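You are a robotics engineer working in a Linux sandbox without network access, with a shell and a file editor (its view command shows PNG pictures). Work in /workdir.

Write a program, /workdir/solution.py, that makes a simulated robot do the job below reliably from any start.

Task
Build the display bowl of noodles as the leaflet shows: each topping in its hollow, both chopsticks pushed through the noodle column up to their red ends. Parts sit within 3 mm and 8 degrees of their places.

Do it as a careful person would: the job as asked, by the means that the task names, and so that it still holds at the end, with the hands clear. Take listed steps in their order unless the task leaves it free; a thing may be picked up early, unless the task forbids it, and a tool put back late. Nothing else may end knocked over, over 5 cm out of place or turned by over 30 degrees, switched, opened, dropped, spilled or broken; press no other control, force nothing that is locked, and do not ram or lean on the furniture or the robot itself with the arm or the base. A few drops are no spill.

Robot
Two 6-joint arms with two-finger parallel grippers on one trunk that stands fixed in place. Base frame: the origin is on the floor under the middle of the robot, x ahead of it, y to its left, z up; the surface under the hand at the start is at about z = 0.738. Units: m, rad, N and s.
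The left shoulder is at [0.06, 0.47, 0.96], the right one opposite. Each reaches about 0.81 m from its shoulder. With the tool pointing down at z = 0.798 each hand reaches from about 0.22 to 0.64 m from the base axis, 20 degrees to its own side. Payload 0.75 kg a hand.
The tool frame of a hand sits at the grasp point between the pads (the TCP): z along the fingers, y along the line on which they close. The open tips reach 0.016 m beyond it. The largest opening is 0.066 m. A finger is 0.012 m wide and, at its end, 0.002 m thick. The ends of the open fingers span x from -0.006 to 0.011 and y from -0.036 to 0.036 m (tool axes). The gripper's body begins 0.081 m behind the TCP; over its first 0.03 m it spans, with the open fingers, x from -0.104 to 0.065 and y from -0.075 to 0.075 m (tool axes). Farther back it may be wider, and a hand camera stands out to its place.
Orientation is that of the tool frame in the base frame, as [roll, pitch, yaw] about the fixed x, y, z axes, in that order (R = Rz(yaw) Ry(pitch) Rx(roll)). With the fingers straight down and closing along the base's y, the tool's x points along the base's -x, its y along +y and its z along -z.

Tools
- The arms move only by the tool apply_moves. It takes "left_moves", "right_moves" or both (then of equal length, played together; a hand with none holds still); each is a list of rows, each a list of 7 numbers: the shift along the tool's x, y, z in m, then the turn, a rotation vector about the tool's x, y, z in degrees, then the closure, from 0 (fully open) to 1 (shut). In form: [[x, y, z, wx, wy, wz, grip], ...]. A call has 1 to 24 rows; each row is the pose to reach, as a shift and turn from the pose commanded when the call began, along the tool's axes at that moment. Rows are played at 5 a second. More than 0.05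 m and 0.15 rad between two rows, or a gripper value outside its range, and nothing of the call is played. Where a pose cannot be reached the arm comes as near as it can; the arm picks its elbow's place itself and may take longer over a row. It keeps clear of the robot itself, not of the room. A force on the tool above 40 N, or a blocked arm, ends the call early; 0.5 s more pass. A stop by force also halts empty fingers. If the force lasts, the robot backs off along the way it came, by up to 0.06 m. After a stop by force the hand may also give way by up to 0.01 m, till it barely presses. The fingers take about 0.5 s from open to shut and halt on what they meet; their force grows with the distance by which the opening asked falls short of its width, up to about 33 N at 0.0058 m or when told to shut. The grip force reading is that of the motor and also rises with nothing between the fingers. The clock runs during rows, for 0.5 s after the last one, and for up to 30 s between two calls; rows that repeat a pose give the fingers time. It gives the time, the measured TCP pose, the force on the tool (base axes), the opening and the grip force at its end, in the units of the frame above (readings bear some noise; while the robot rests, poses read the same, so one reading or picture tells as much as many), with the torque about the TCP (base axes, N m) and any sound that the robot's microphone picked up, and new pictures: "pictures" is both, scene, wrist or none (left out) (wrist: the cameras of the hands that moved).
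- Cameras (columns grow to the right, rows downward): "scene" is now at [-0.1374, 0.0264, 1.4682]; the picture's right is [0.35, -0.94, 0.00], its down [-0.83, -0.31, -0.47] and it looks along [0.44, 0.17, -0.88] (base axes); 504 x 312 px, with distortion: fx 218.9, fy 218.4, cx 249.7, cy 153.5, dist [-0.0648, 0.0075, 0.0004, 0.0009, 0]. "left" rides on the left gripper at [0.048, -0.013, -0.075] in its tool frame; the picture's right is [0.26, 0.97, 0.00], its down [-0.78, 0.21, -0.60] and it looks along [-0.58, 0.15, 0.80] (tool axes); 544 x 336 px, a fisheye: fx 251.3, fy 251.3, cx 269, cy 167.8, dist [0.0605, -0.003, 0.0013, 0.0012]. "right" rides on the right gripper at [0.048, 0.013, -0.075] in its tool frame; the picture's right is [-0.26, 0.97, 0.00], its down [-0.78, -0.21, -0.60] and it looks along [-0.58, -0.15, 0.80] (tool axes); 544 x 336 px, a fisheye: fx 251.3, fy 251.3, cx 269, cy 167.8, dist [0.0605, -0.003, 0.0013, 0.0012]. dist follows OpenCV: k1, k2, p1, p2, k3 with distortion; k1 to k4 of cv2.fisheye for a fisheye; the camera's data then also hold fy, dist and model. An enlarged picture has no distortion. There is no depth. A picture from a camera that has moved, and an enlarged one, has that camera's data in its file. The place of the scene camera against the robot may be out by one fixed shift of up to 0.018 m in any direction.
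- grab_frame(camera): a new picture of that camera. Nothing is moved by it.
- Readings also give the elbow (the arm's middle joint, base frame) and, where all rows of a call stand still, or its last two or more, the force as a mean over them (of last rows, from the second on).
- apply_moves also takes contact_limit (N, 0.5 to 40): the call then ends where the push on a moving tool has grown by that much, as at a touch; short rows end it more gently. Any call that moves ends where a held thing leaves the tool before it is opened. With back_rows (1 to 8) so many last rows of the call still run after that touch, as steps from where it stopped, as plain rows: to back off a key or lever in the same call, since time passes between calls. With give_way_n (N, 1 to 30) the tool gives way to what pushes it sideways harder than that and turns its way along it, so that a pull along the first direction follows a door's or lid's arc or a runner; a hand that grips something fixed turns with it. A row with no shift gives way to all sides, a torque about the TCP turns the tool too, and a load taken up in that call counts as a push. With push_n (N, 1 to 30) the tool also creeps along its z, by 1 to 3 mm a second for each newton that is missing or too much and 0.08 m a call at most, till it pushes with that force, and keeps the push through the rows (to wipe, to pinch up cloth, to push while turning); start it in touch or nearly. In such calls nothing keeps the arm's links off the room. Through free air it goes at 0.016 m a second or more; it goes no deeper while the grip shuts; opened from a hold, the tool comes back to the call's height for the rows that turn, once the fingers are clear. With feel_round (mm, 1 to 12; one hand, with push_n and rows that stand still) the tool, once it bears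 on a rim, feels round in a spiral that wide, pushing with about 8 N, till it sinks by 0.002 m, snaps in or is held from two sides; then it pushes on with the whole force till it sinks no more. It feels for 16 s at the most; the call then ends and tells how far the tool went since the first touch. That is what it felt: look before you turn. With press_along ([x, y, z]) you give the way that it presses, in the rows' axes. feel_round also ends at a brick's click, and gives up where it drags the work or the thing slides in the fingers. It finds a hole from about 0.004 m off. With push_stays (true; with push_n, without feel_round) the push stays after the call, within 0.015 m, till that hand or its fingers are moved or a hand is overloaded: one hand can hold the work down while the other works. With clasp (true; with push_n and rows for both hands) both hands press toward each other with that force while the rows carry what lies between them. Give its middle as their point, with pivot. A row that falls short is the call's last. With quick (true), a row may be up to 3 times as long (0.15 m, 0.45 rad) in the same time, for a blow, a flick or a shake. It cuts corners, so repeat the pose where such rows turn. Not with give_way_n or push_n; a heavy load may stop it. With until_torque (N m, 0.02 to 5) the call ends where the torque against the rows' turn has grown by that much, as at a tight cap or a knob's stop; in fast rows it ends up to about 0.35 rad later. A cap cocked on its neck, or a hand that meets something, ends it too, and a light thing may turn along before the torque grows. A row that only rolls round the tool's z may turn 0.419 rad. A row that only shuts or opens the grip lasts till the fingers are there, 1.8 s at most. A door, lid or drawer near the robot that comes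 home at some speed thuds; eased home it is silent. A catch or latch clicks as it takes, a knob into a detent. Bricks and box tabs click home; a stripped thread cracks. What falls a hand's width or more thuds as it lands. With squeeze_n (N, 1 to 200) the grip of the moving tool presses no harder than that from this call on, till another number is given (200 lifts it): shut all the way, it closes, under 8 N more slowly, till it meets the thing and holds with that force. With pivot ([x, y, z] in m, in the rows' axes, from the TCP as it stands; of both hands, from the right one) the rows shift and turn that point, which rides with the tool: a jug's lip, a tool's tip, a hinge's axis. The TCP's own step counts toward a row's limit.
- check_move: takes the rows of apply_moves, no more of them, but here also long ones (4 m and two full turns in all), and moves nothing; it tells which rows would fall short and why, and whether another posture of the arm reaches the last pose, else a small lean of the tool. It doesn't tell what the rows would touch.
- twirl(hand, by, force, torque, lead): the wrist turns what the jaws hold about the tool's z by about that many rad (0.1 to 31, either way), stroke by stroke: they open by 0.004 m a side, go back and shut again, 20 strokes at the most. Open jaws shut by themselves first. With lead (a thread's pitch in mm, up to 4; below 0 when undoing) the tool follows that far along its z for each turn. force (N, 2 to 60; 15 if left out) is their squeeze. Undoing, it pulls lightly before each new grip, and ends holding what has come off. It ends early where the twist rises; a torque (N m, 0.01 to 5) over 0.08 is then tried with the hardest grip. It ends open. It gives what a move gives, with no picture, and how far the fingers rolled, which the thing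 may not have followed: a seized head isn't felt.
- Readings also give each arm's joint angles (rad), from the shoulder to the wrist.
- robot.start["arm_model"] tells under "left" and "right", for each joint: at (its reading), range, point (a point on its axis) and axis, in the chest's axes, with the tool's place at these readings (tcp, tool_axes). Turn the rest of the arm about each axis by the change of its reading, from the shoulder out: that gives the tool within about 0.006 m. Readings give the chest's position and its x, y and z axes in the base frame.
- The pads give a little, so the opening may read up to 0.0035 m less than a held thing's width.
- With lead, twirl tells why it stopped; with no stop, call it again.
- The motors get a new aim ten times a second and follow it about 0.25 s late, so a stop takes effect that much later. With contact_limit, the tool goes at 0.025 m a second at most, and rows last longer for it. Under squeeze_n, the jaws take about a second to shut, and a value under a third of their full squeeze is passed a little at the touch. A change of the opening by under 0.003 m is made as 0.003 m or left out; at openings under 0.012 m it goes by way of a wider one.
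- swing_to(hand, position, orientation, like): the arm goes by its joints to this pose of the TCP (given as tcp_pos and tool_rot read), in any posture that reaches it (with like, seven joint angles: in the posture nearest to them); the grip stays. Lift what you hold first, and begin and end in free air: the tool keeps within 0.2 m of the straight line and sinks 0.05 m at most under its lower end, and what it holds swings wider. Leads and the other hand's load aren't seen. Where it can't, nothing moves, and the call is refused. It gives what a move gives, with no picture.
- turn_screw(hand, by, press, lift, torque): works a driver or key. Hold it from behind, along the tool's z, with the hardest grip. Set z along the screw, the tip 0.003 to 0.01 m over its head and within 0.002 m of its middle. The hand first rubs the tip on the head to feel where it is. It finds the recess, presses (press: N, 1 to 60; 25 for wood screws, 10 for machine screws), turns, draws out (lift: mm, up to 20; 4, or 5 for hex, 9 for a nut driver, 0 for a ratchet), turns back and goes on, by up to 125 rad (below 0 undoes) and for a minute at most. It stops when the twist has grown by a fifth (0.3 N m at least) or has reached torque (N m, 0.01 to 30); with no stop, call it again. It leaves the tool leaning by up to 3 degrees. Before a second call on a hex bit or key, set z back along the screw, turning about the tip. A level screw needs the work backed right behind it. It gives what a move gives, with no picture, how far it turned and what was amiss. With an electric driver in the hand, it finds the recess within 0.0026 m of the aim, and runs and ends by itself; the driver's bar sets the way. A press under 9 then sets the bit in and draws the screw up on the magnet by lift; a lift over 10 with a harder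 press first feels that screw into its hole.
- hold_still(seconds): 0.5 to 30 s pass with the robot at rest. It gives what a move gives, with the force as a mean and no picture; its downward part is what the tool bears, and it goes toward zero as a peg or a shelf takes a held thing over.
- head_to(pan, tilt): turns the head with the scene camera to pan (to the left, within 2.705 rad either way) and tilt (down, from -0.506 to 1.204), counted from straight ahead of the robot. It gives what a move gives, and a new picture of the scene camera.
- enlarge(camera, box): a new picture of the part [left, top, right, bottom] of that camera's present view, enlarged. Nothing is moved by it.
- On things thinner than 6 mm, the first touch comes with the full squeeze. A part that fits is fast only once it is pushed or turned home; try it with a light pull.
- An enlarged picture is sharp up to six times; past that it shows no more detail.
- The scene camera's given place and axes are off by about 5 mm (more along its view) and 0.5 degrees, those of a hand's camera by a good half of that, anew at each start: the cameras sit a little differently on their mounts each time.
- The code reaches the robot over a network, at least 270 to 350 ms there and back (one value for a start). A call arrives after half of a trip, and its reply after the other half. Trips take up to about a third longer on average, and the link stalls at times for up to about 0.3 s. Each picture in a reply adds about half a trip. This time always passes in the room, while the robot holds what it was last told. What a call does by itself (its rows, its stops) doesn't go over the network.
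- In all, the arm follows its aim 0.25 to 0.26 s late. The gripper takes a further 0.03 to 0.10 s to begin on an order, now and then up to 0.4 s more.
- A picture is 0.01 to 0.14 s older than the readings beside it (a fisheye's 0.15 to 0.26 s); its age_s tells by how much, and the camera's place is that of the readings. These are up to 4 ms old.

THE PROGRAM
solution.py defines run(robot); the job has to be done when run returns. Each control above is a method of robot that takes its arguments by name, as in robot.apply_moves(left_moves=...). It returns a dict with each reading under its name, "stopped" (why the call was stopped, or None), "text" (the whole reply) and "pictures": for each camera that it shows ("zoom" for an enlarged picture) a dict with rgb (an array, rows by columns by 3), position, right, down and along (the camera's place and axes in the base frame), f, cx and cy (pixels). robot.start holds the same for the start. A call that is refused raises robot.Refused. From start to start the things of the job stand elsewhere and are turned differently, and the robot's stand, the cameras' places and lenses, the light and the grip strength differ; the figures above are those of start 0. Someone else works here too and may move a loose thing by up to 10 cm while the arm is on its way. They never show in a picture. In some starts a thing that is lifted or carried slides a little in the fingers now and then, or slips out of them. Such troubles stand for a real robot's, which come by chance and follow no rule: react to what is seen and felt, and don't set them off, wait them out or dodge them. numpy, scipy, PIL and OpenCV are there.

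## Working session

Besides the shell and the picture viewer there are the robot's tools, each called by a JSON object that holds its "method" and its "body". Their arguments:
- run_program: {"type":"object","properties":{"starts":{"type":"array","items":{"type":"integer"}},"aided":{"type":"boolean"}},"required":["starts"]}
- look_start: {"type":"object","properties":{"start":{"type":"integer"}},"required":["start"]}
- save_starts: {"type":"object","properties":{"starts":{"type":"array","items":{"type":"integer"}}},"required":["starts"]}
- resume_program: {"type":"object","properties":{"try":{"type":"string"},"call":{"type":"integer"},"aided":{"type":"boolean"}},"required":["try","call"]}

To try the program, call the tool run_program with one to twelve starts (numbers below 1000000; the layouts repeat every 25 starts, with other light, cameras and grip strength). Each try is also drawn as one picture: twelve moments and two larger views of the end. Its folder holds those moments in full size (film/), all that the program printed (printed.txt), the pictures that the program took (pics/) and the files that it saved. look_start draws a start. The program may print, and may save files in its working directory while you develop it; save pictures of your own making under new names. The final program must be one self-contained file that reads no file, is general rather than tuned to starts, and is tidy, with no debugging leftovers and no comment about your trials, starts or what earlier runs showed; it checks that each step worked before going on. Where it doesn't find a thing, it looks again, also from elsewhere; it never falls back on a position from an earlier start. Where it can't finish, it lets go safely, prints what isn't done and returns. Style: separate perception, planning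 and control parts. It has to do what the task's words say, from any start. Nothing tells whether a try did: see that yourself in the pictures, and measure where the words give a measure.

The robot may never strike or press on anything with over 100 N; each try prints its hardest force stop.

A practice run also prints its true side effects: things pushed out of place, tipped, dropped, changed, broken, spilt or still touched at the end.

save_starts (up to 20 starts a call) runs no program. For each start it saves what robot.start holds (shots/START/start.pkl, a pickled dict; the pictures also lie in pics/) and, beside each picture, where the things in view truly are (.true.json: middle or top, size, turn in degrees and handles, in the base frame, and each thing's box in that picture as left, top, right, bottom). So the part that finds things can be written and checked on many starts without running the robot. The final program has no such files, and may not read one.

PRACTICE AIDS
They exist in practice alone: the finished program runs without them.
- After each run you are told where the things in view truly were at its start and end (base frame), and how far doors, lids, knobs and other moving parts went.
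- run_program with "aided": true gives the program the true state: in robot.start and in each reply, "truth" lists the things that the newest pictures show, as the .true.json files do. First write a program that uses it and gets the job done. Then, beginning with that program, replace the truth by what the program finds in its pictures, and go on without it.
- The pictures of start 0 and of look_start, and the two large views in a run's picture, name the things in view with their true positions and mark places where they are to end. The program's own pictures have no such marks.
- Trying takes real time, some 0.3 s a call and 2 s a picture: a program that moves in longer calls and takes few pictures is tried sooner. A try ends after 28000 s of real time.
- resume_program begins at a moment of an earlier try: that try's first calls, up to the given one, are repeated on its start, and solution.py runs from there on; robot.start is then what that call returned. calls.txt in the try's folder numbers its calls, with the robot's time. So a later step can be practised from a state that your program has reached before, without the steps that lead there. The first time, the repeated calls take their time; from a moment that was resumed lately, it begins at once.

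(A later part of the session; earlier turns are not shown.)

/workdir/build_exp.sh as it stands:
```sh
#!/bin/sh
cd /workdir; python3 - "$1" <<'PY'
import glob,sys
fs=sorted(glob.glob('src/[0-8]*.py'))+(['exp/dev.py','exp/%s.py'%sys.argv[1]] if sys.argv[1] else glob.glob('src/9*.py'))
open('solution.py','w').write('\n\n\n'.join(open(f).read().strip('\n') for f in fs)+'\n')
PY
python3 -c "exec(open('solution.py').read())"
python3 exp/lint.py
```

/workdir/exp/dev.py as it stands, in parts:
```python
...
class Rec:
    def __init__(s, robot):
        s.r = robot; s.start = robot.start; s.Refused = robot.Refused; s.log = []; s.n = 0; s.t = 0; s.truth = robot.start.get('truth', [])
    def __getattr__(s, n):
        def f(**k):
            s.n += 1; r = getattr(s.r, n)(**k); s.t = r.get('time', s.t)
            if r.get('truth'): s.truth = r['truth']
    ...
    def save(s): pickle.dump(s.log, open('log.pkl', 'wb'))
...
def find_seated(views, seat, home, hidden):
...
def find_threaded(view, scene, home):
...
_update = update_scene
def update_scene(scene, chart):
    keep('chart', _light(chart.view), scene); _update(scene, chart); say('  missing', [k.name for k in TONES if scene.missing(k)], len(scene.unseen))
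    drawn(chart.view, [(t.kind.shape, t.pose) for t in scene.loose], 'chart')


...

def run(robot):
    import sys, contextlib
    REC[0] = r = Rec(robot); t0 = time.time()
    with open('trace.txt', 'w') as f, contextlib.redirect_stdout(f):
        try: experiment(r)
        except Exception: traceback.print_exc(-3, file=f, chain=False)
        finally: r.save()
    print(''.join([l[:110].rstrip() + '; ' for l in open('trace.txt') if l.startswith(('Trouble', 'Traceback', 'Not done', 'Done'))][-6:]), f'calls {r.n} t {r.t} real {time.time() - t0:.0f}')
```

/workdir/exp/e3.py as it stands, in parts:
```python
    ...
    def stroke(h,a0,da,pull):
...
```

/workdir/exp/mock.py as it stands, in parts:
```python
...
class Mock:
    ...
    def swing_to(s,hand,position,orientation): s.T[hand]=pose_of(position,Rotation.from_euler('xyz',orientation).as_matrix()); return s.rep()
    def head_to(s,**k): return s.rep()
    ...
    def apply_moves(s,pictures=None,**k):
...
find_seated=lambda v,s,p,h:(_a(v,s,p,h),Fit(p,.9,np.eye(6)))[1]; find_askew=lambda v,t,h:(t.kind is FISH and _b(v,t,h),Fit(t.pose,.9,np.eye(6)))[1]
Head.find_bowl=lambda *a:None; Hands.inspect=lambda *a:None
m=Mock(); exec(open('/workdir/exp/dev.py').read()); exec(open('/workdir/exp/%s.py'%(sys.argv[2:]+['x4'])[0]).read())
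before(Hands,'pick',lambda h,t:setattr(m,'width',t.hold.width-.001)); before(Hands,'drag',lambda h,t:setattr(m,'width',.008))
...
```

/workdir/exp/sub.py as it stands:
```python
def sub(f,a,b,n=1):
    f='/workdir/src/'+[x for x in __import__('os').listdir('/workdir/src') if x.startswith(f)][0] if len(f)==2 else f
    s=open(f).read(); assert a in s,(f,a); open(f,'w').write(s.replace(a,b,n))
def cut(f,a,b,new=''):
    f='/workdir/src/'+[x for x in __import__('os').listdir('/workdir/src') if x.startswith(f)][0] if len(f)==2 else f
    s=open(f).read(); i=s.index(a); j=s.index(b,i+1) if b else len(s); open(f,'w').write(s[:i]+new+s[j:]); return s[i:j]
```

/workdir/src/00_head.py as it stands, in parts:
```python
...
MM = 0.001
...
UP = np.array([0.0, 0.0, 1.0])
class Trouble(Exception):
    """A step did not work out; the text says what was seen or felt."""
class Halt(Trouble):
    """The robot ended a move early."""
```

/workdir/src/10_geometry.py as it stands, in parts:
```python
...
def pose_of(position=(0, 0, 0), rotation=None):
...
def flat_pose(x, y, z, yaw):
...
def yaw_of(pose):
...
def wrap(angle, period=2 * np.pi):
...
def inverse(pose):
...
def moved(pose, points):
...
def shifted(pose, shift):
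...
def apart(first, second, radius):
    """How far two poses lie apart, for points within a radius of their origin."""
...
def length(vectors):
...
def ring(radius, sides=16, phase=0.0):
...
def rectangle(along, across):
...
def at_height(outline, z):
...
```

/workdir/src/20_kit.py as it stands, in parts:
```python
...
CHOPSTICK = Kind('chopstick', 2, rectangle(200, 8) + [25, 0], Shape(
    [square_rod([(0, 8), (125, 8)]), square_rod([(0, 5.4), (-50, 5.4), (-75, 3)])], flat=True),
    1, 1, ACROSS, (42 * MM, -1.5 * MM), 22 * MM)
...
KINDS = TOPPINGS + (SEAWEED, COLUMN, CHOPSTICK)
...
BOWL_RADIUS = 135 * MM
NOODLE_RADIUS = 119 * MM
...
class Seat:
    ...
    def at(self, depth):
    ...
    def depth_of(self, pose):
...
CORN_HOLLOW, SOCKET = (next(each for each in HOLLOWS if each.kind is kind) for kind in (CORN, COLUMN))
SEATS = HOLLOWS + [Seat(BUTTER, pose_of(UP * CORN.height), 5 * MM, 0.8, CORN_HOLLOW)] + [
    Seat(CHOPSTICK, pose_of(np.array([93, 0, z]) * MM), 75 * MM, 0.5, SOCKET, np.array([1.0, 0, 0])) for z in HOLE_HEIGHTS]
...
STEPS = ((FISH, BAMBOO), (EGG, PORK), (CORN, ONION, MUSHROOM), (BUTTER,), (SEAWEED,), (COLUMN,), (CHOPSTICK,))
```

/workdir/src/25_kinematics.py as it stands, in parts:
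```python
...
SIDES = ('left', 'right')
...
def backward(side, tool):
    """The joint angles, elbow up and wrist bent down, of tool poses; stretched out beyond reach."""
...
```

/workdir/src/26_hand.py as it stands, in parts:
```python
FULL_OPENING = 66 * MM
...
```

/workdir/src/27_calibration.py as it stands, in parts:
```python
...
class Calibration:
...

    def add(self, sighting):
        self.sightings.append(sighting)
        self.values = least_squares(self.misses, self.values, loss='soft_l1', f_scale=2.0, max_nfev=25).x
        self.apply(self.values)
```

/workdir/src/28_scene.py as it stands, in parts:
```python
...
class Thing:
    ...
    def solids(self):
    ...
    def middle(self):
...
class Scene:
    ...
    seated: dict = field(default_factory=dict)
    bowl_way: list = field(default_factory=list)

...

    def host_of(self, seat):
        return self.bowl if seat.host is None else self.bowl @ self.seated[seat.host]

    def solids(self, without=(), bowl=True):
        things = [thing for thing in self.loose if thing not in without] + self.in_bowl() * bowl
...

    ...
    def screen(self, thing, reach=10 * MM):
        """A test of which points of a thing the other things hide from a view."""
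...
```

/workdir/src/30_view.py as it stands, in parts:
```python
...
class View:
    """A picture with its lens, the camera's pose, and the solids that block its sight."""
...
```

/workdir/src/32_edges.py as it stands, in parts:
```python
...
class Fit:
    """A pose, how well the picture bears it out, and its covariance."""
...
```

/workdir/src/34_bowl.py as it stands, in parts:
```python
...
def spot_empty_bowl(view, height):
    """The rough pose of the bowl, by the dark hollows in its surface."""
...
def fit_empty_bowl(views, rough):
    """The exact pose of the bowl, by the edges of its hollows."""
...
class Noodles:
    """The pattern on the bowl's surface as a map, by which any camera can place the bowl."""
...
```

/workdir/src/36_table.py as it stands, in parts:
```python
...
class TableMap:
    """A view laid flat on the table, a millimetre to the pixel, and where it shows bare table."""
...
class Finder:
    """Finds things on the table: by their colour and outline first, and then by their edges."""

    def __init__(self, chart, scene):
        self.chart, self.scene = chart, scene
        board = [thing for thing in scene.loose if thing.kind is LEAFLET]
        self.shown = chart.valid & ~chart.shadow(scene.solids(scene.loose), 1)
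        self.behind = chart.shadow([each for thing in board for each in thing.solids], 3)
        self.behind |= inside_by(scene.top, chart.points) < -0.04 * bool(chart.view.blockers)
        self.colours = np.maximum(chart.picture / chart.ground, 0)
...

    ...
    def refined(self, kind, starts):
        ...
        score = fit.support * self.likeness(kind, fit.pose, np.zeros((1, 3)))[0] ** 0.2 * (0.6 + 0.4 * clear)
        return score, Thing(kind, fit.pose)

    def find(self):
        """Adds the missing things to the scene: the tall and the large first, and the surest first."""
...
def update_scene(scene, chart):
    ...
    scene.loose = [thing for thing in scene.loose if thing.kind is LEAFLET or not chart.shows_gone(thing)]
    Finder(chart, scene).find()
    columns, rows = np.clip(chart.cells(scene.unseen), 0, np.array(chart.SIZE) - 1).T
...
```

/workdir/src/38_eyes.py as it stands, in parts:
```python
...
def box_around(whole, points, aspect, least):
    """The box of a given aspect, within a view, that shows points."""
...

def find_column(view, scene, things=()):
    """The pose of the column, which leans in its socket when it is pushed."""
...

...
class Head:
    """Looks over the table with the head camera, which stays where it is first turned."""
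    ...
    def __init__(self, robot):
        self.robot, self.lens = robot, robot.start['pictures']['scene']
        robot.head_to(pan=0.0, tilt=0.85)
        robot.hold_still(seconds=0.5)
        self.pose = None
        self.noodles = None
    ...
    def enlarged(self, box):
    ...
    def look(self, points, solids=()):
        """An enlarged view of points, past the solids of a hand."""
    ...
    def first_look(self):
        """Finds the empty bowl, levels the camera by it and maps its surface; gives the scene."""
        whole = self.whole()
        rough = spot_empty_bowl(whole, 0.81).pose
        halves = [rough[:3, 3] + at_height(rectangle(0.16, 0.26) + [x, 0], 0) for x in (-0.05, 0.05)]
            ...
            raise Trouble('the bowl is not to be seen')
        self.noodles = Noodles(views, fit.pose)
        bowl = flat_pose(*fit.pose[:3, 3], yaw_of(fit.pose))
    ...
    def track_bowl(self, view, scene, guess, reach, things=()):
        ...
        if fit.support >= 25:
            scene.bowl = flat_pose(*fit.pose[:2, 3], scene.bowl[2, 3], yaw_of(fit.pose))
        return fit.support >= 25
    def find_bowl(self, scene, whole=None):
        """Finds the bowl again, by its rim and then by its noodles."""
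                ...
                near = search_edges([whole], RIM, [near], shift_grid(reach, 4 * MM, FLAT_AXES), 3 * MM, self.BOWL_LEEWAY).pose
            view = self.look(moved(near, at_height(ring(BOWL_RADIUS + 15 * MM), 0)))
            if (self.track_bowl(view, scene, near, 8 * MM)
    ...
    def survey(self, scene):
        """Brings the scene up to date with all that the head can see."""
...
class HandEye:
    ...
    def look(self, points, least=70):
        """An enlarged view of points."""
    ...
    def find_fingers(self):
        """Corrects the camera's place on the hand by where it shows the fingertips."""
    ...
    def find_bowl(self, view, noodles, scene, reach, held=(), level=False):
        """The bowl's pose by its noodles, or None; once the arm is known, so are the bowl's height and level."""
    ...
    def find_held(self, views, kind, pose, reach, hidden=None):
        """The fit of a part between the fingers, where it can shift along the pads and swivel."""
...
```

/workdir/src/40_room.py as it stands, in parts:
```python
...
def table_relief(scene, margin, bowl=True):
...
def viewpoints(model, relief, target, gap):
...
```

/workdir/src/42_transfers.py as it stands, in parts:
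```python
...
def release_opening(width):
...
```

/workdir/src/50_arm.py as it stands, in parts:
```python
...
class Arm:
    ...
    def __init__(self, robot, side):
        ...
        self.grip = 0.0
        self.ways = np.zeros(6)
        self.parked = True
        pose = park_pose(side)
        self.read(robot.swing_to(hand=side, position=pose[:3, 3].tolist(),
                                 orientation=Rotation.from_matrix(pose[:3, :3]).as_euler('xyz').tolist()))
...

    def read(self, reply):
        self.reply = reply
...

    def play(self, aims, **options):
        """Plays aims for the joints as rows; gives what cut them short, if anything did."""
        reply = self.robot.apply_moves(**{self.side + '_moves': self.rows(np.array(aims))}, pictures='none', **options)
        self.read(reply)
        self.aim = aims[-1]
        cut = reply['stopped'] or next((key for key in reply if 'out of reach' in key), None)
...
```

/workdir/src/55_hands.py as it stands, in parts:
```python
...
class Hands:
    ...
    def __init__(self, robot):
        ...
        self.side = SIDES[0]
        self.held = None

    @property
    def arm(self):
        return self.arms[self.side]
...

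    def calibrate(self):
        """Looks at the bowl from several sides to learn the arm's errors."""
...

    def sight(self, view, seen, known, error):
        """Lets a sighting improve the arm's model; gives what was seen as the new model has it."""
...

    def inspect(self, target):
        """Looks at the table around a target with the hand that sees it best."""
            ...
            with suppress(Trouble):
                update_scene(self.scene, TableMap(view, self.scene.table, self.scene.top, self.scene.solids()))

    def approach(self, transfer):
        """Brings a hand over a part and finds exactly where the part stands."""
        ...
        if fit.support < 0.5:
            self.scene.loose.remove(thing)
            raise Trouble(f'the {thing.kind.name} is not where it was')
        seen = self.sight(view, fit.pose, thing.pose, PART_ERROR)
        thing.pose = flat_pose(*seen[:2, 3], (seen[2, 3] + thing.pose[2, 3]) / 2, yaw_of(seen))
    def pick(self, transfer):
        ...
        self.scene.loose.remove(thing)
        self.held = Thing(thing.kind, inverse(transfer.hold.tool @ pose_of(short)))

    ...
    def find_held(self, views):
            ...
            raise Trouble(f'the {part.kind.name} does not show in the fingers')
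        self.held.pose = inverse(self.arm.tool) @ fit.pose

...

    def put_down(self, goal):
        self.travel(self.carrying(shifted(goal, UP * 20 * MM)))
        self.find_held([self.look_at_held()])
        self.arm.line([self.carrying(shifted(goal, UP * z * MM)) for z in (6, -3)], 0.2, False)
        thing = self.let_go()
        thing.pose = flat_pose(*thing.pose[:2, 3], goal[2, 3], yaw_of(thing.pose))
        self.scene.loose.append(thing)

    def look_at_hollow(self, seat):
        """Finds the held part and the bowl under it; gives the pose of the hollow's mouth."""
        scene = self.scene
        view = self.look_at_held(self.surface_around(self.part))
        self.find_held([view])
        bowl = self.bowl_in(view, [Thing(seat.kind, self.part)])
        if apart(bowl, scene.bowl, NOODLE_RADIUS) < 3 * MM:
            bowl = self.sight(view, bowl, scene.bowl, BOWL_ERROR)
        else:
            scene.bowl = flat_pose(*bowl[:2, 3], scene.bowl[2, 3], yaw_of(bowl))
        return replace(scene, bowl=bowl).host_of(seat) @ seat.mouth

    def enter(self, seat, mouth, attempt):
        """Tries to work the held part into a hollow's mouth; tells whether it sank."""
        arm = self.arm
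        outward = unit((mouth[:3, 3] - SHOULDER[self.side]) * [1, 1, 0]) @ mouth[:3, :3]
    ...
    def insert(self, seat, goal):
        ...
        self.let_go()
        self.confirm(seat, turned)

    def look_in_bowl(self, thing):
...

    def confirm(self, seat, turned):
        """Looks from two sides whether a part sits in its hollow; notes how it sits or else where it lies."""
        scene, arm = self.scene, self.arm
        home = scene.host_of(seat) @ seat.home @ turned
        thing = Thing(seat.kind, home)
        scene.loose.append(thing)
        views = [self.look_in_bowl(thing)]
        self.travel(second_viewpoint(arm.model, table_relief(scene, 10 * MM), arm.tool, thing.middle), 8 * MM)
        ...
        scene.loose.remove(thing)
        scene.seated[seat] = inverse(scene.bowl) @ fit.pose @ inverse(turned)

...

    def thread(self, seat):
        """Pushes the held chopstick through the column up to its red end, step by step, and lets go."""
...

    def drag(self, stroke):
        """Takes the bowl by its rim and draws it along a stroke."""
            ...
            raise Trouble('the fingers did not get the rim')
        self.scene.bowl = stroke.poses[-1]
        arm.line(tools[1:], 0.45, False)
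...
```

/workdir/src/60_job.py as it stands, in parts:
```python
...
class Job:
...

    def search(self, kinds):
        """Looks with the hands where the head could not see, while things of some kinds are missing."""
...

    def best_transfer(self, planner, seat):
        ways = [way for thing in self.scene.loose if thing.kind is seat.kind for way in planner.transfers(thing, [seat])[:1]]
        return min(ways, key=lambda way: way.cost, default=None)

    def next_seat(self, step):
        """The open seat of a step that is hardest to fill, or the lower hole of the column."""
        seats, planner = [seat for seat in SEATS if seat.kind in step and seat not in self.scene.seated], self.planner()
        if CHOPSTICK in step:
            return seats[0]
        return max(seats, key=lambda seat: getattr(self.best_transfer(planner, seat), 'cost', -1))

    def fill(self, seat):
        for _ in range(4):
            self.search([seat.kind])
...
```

```bash
cd /workdir && cat > /tmp/e.py <<'E'
exec(open('/workdir/exp/sub.py').read())
# seats keep true poses
sub('20', '''    @property
    def rocking(self):''', '''    def turn_of(self, pose):
        """The nearest of the equal turns in which a part fills the seat, from its pose about its home."""
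        return flat_pose(0, 0, 0, yaw_of(pose) - wrap(yaw_of(pose), 2 * np.pi / self.kind.turns))

    @property
    def rocking(self):''')
cut('28', "    def host_of(", "    def solids(self, without", '''    def strays(self):
        """The parts that lie in the bowl but not in their places."""
        return [thing for thing in self.loose if length((thing.middle - self.bowl[:3, 3])[:2]) < BOWL_RADIUS
                and thing.middle[2] > self.bowl[2, 3] - 3 * MM]

    def move_bowl(self, pose):
        pose = flat_pose(*pose[:2, 3], self.bowl[2, 3], yaw_of(pose))
        for thing in self.strays():
            thing.pose = pose @ inverse(self.bowl) @ thing.pose
        self.bowl = pose

    def host_of(self, seat):
        """The pose of what holds a seat, turned as the leaflet has it."""
        if seat.host is None:
            return self.bowl
        pose = self.seated.get(seat.host, seat.host.home)
        return self.bowl @ pose @ inverse(seat.host.turn_of(inverse(seat.host.home) @ pose))

''')
sub('28', "    bowl_way: list", "    mistaken: list = field(default_factory=list)\n    bowl_way: list")
sub('38', "            scene.bowl = flat_pose(*fit.pose[:2, 3], scene.bowl[2, 3], yaw_of(fit.pose))", "            scene.move_bowl(fit.pose)")
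sub('55', "            scene.bowl = flat_pose(*bowl[:2, 3], scene.bowl[2, 3], yaw_of(bowl))", "            scene.move_bowl(bowl)")
sub('55', "        self.scene.bowl = stroke.poses[-1]", "        self.scene.move_bowl(stroke.poses[-1])")
# finder
sub('36', '''    def __init__(self, chart, scene):
        self.chart, self.scene = chart, scene
''', '''    def __init__(self, chart, scene, from_near):
        self.chart, self.scene = chart, scene
        self.mistaken = [] if from_near else scene.mistaken
''')
sub('36', "-0.04 * bool(chart.view.blockers)", "-40 * MM * from_near")
sub('36', "        return score, Thing(kind, fit.pose)", '''        thing = Thing(kind, fit.pose)
        return score * all(length(each.middle - thing.middle) > 10 * MM for each in self.mistaken if each.kind is kind), thing''')
sub('36', "def update_scene(scene, chart):", "def update_scene(scene, chart, from_near=False):")
sub('36', "Finder(chart, scene).find()", "Finder(chart, scene, from_near).find()")
sub('55', "self.scene.top, self.scene.solids()))", "self.scene.top, self.scene.solids()), True)")
sub('55', "            self.scene.loose.remove(thing)\n            raise Trouble(f'the {thing.kind.name} is not where", "            self.scene.loose.remove(thing)\n            self.scene.mistaken.append(thing)\n            raise Trouble(f'the {thing.kind.name} is not where")
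# head
sub('38', '''        robot.head_to(pan=0.0, tilt=0.85)
        robot.hold_still(seconds=0.5)
''', '')
cut('38', '''        whole = self.whole()
        rough = spot''', "        self.noodles = Noodles(", '''        for pan, tilt in ((0.0, 0.85), (0.0, 0.95), (0.2, 0.8), (-0.2, 0.8)):
            self.robot.head_to(pan=pan, tilt=tilt)
            self.robot.hold_still(seconds=0.5)
            whole = self.whole()
            rough = spot_empty_bowl(whole, 0.81).pose
            halves = [rough[:3, 3] + at_height(rectangle(0.16, 0.26) + [x, 0], 0) for x in (-0.05, 0.05)]
            views = [View(self.enlarged(box_around(whole, half, self.ASPECT, 60)), whole.pose) for half in halves]
            fit = fit_empty_bowl(views, rough)
            if fit.support > 0.3:
                break
        else:
            raise Trouble('the bowl is not to be seen')
''')
# arm
cut('50', "        pose = park_pose(side)\n", "    def read(", '''        self.read(robot.start)
        self.aim = self.wish = self.joints
        pose = park_pose(side)
        try:
            self.read(robot.swing_to(hand=side, position=pose[:3, 3].tolist(),
                                     orientation=Rotation.from_matrix(pose[:3, :3]).as_euler('xyz').tolist()))
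            self.aim, self.wish = backward(side, pose), self.joints
        except robot.Refused:
            self.line([pose], 1.0)
        self.parked = True

''')
sub('50', "        self.ways = np.zeros(6)\n        self.parked = True\n        self.read", "        self.ways = np.zeros(6)\n        self.read")
cut('50', "    def play(self", "        self.read(reply)\n        self.aim = aims", '''    def play(self, aims):
        """Plays aims for the joints as rows; gives what cut them short, if anything did."""
        try:
            reply = self.robot.apply_moves(**{self.side + '_moves': self.rows(np.array(aims))}, pictures='none')
        except self.robot.Refused as refusal:
            raise Halt(str(refusal)) from refusal
''')
# calibration
sub('27', '''    def add(self, sighting):
        self.sightings.append(sighting)
''', '''    def forget(self, side):
        self.sightings = [each for each in self.sightings if each.side != side]
        self.add()

    def add(self, *sightings):
        self.sightings += sightings
''')
cut('55', "    def calibrate(self):", "    def sight(", '''    def calibrate(self, side):
        """Looks at the bowl from several sides to learn an arm's errors."""
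        self.use(side)
        self.calibration.forget(side)
        eye, scene, bowl = self.eye, self.scene, self.scene.bowl
        fingers_found, sightings = False, 0
        for goal in varied_viewpoints(self.arm.model, table_relief(scene, 35 * MM), bowl[:3, 3], 8):
            self.travel(goal, 45 * MM)
            fingers_found = fingers_found or eye.find_fingers()
            view = eye.look(moved(bowl, at_height(ring(NOODLE_RADIUS), 0)))
            fit = eye.find_bowl(view, self.head.noodles, scene, 25 * MM if sightings else 45 * MM)
            if fit is not None:
                self.sight(view, fit.pose, bowl, STILL_BOWL_ERROR)
                sightings += 1
            if fingers_found and sightings >= 4:
                break
        else:
            raise Trouble(f'the {side} camera does not show the bowl and the fingers')
        self.park()
        self.head.find_bowl(scene)
        if apart(bowl, scene.bowl, NOODLE_RADIUS) > 2 * MM:
            raise Trouble('the bowl has moved')

''')
cut('55', "    def inspect(self", "    def approach(", '''    def look_over(self, target):
        """Brings the hand that sees a target best to where it does; tells whether a hand can."""
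        relief = table_relief(self.scene, 25 * MM)
        views = [(costs[0], side, tools[0]) for side in SIDES
                 for tools, costs in [viewpoints(self.models[side], relief, target, 60 * MM)] if len(tools)]
        if views:
            _, side, tool = min(views, key=lambda each: each[0])
            self.use(side)
            self.arm.open_to(FULL_OPENING)
            self.travel(tool, 30 * MM)
        return bool(views)

    def inspect(self, target):
        """Looks from near what lies on the table around a target."""
        scene = self.scene
        if self.look_over(target):
            view = self.eye.look(target + at_height(ring(0.13), 0))
            with suppress(Trouble):
                update_scene(scene, TableMap(view, scene.table, scene.top, scene.solids()), from_near=True)

''')
sub('55', "        self.held = None\n\n    @property", "        self.held = self.origin = None\n\n    @property")
sub('55', "        self.held = Thing(thing.kind, inverse(transfer.hold.tool @ pose_of(short)))", "        self.held, self.origin = Thing(thing.kind, inverse(transfer.hold.tool @ pose_of(short))), thing.pose")
cut('55', "    def put_down(", "    def look_at_hollow", '''    def put_down(self, goal):
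        self.travel(self.carrying(shifted(goal, UP * 20 * MM)))
        with suppress(Trouble):
            self.find_held([self.look_at_held()])
        self.arm.settle(self.carrying(shifted(goal, UP * 16 * MM)), self.held.pose[:3, 3], 1 * MM, 3 * MM, 3)
        self.arm.line([self.carrying(shifted(goal, UP * z * MM)) for z in (6, -3)], 0.2, False)
        thing = self.let_go()
        thing.pose = shifted(goal, (thing.pose - goal)[:3, 3] * [1, 1, 0])
        self.scene.loose.append(thing)

    def free(self):
        """Puts back what the hand still holds, and parks it with its fingers open."""
        arm = self.arm
        arm.relax()
        if self.held and arm.opening > 1.5 * MM:
            with suppress(Trouble):
                self.put_down(self.origin)
        self.held = None
        if arm.grip == 1:
            arm.open_to(release_opening(arm.opening + 4 * MM))
        self.park()

''')
sub('55', "        self.confirm(seat, turned)\n", "        self.confirm(seat, self.scene.host_of(seat) @ seat.home @ turned)\n")
sub('55', "    def confirm(self, seat, turned):", "    def confirm(self, seat, home):")
sub('55', "        home = scene.host_of(seat) @ seat.home @ turned\n        thing = Thing(seat.kind, home)\n", "        thing = Thing(seat.kind, home)\n        scene.seated.pop(seat, None)\n")
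sub('55', " @ fit.pose @ inverse(turned)", " @ fit.pose")
cut('55', "    def thread(", "    def drag(", '''    def feed(self, seat):
        """Works the held chopstick into its hole and on through it, with a look after each step."""
        arm, deepest, stalls = self.arm, -np.inf, 0
        while stalls < 9:
            home, column = self.look_at_hole(seat)
            depth = seat.depth_of(inverse(column) @ self.part)
            if depth > seat.depth - 0.8 * MM:
                return
            deepest, stalls = max(depth, deepest), (stalls + 1) * (depth < deepest + 2 * MM)
            if depth < 1.5 * MM:
                for pose, slack in zip(probing_poses(seat, inverse(home) @ column, stalls), (2 * MM, 1 * MM)):
                    arm.line([self.carrying(home @ pose)], 0.2)
                    arm.settle(self.carrying(home @ pose), moved(self.held.pose, seat.lead), 1.2 * slack, slack)
            else:
                arm.line([self.carrying(home @ pose) for pose in threading_poses(seat, depth, stalls)], 0.12, False)
        raise Trouble('the chopstick does not go in')

    def thread(self, seat):
        """Pushes the held chopstick through the column and lets go, unless the hole would not bear it."""
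        column = self.scene.host_of(seat)
        if not is_threaded(seat, column, self.part):
            self.travel(self.carrying(column @ seat.at(-25 * MM)))
            self.arm.line([self.carrying(column @ seat.at(-8 * MM))], 0.3)
        try:
            self.feed(seat)
        except Trouble:
            if seat.depth_of(inverse(self.scene.host_of(seat)) @ self.part) < 25 * MM:
                self.arm.line([self.carrying(self.part @ pose_of(seat.way * 40 * MM))], 0.12, False)
                raise
        self.let_go()
        self.park()
        self.confirm_threaded(seat)

    def confirm_threaded(self, seat):
        """Looks whether a chopstick is in up to its red end; notes how it sits or else where it lies."""
        scene = self.scene
        view, column = self.watch_column(seat)
        scene.seated.pop(seat, None)
        fit = find_threaded(view, scene, column @ seat.home)
        if fit.support < 0.45:
            raise Trouble('the chopstick is not in the column')
        if seat.depth_of(inverse(column) @ fit.pose) < seat.depth - 1.3 * MM:
            scene.loose.append(Thing(CHOPSTICK, fit.pose))
            raise Trouble('the chopstick is not in up to its red end')
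        scene.seated[seat] = inverse(scene.bowl) @ fit.pose

    def check_seats(self):
        """Looks whether the parts still sit in their places: with the head, and in doubt with a hand."""
        scene = self.scene
        self.park()
        view, doubtful = self.head.find_bowl(scene), []
        for seat in [seat for seat in SEATS if seat in scene.seated]:
            if seat.kind is CHOPSTICK:
                self.confirm_threaded(seat)
            elif not shows_seated(view, scene, seat):
                doubtful.append(seat)
        for seat in doubtful:
            home = scene.host_of(seat) @ seat.home
            if self.look_over(moved(home, seat.kind.shape.middle)):
                self.confirm(seat, home @ seat.turn_of(inverse(home) @ scene.bowl @ scene.seated[seat]))

''')
sub('38', "def find_column(", '''def shows_seated(view, scene, seat):
    """Whether a view shows a part where it was seated."""
    thing = Thing(seat.kind, scene.bowl @ scene.seated[seat])
    others = replace(scene, seated={each: pose for each, pose in scene.seated.items() if each is not seat})
    return find_seated([view], seat, thing.pose, others.screen(thing)).support > 0.45


def find_column(''')
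sub('38', "view = self.look(moved(near, at_height(ring(BOWL_RADIUS + 15 * MM), 0)))", "view = self.look(moved(near, at_height(ring(BOWL_RADIUS + 15 * MM), 0)))")
# job
cut('60', "    def __init__", "    def search(", '''    PATIENCE = 6

    def __init__(self, robot):
        self.hands = Hands(robot)
        self.scene = self.hands.scene
        self.in_doubt = True
        self.bowl_brought_to = None

    def planner(self):
        return Planner(self.scene, self.hands.models)

    def open_seats(self, kinds=KINDS):
        return [seat for seat in SEATS if seat.kind in kinds and seat not in self.scene.seated]

    def build(self):
        for side in SIDES:
            self.persist(self.hands.calibrate, side)
        self.persist(self.search, KINDS)
        for _ in range(2 * len(SEATS)):
            if self.persist(self.advance):
                return
        raise Trouble('the parts do not stay in their places')

    def persist(self, action, *arguments):
        """Tries an action until it works, and takes stock after each trouble."""
        for left in reversed(range(self.PATIENCE)):
            try:
                if self.in_doubt:
                    self.take_stock()
                return action(*arguments)
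            except Trouble as trouble:
                if not left:
                    raise
                print(f'Looking again: {trouble}.')
                self.in_doubt = True

    def take_stock(self):
        self.hands.free()
        self.hands.head.survey(self.scene)
        self.in_doubt = False

    def advance(self):
        """Seats one more part or, with none left, checks them all; tells whether the job is done."""
        if not self.open_seats():
            self.hands.check_seats()
            return True
        if self.bowl_brought_to is None or apart(self.scene.bowl, self.bowl_brought_to, NOODLE_RADIUS) > 25 * MM:
            self.bring_bowl()
            self.bowl_brought_to = self.scene.bowl
        seat = self.next_seat()
        if seat is SOCKET:
            self.hands.check_seats()
        self.fill(seat)
        return False

''')
cut('60', "    def best_transfer(", "    def fill(", '''    def best_transfer(self, planner, seat):
        """The best way to fill a seat; a part that lies astray in the bowl is taken first."""
        ways = [way for thing in self.scene.loose if thing.kind is seat.kind for way in planner.transfers(thing, [seat])[:1]]
        return min(ways, key=lambda way: (way.thing not in self.scene.strays(), way.cost), default=None)

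    def next_seat(self):
        """The seat of the first unfinished step that is hardest to fill, or the lower hole of the column."""
        seats, planner = next(filter(None, map(self.open_seats, STEPS))), self.planner()
        if len(seats) == 1 or seats[0].kind is CHOPSTICK:
            return seats[0]
        return max(seats, key=lambda seat: getattr(self.best_transfer(planner, seat), 'cost', -1))

''')
sub('60', '"""\n\n    PATIENCE', '"""\n    PATIENCE')
open('/workdir/src/90_run.py','w').write('''def run(robot):
    job = None
    try:
        job = Job(robot)
        job.build()
        print('Done: all parts sit in their places.')
    except (Trouble, robot.Refused) as trouble:
        left = ', '.join(seat.kind.name for seat in (job.open_seats() if job else SEATS))
        print(f'Stopped: {trouble}.')
        print(f'Not done: {left or "the last check"}.')
    finally:
        if job:
            with suppress(Trouble):
                job.hands.free()
''')
D='/workdir/exp/dev.py'
sub(D, "def update_scene(scene, chart):", "def update_scene(scene, chart, **k):")
sub(D, "_update(scene, chart);", "_update(scene, chart, **k);")
sub(D, "s.n += 1; r = getattr(s.r, n)(**k); s.t", "s.n += 1; t0 = time.time(); r = getattr(s.r, n)(**k); e = s.real.setdefault(n + k.get('camera', ''), [0, 0]); e[0] += 1; e[1] += time.time() - t0; s.t")
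sub(D, "s.log = [];", "s.log = []; s.real = {};")
sub(D, "finally: r.save()", "finally: r.save(); print('real', {k: (v[0], round(v[1])) for k, v in r.real.items()}, 'cpu', round(time.process_time()))")
sub(D, "('Trouble', 'Traceback'", "('Looking', 'Stopped', 'Traceback'")
sub(D, "def run(robot):", "final_run = run\ndef run(robot):")
E
python3 /tmp/e.py
cat > exp/x4.py <<'E'
def experiment(robot):
    final_run(robot)
E
sed -i "s#^fs=.*#fs=sorted(glob.glob('src/[0-9]*.py'))+(['exp/dev.py','exp/%s.py'%sys.argv[1]] if sys.argv[1] else [])#" build_exp.sh
cat exp/lib.py
python3 - <<'E'
exec(open('/workdir/exp/sub.py').read())
sub('/workdir/exp/mock.py',"Head.find_bowl=lambda *a:None;","""find_column=lambda v,sc,*a:sc.bowl@SOCKET.home; find_threaded=lambda v,sc,h:Fit(h,.9); Head.track_bowl=lambda *a:True
Head.find_bowl=lambda h,sc,*a:h.look(moved(sc.bowl,at_height(ring(.15),0)));""")
E
./build_exp.sh x4; time python3 exp/mock.py 17
```

```text
import sys,pickle,glob; sys.path.insert(0,'/workdir'); sys.path.insert(0,'/workdir/exp')
for f in sorted(glob.glob('/workdir/src/*.py')): exec(compile(open(f).read(),f,'exec'))
from mont import mont
np.set_printoptions(precision=2,suppress=True,linewidth=170)
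[427]   column (342.2 29.3) (-0.0 -0.0 0.0 0.0 0.0 0.0) [0, 0, 0]
[427]   threaded 0.90 (0.0 0.0 0.0 0.0 0.0 0.0)
[428]   head bowl [342.24  29.25] -80.2
[428]   seated fish cake 0.90 (0.0 0.0 0.0 0.0 0.0 0.0)
[428]   seated fish cake 0.90 (0.0 0.0 0.0 0.0 0.0 0.0)
[428]   seated bamboo shoot 0.90 (0.0 -0.0 0.0 0.0 0.0 0.0)
[428]   seated bamboo shoot 0.90 (0.0 0.0 0.0 0.0 0.0 0.0)
[428]   seated egg half 0.90 (0.0 0.0 0.0 0.0 0.0 0.0)
[428]   seated egg half 0.90 (0.0 0.0 0.0 0.0 0.0 0.0)
[428]   seated pork slice 0.90 (-0.0 0.0 0.0 0.0 0.0 0.0)
[428]   seated pork slice 0.90 (0.0 0.0 0.0 0.0 0.0 0.0)
[428]   seated pork slice 0.90 (0.0 0.0 0.0 0.0 0.0 0.0)
[428]   seated sweetcorn 0.90 (0.0 0.0 0.0 0.0 0.0 0.0)
[428]   seated spring onion 0.90 (0.0 0.0 0.0 0.0 0.0 0.0)
[428]   seated mushroom 0.90 (-0.0 0.0 0.0 0.0 0.0 0.0)
[428]   seated seaweed sheet 0.90 (0.0 0.0 0.0 0.0 0.0 0.0)
[428]   seated seaweed sheet 0.90 (0.0 0.0 0.0 0.0 0.0 0.0)
[428]   seated noodle column 0.90 (0.0 0.0 0.0 0.0 0.0 0.0)
[428]   seated butter cube 0.90 (0.0 0.0 0.0 0.0 0.0 0.0)
[429]   column (342.2 29.3) (-0.0 -0.0 0.0 0.0 0.0 0.0) [0, 0, 0]
[429]   threaded 0.90 (0.0 0.0 0.0 0.0 0.0 0.0)
[430]   column (342.2 29.3) (-0.0 -0.0 0.0 0.0 0.0 0.0) [0, 0, 0]
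[430]   threaded 0.90 (0.0 0.0 0.0 0.0 0.0 0.0)
Done: all parts sit in their places.
real {'swing_to': (2, 0), 'head_to': (1, 0), 'hold_still': (1, 0), 'grab_framescene': (2, 0), 'enlargescene': (30, 0), 'apply_moves': (302, 0), 'enlargeleft': (51, 0), 'enlargeright': (42, 0)} cpu 56
Done: all parts sit in their places.;  calls 431 t 725 real 43
real	0m44.456s
user	0m55.040s
sys	0m0.650s
```

```bash
cd /workdir && wc -l src/*.py && cat build_exp.sh
```

```text
    28 src/00_head.py
   184 src/10_geometry.py
    53 src/15_shape.py
   236 src/20_kit.py
    72 src/25_kinematics.py
    22 src/26_hand.py
    73 src/27_calibration.py
    96 src/28_scene.py
   125 src/30_view.py
   137 src/32_edges.py
   153 src/34_bowl.py
   218 src/36_table.py
   256 src/38_eyes.py
   108 src/40_room.py
   154 src/42_transfers.py
    85 src/44_strokes.py
    47 src/46_entries.py
   151 src/50_arm.py
   365 src/55_hands.py
   129 src/60_job.py
    14 src/90_run.py
  2706 total
#!/bin/sh
cd /workdir; python3 - "$1" <<'PY'
import glob,sys
fs=sorted(glob.glob('src/[0-9]*.py'))+(['exp/dev.py','exp/%s.py'%sys.argv[1]] if sys.argv[1] else [])
open('solution.py','w').write('\n\n\n'.join(open(f).read().strip('\n') for f in fs)+'\n')
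PY
python3 -c "exec(open('solution.py').read())"
python3 exp/lint.py
```

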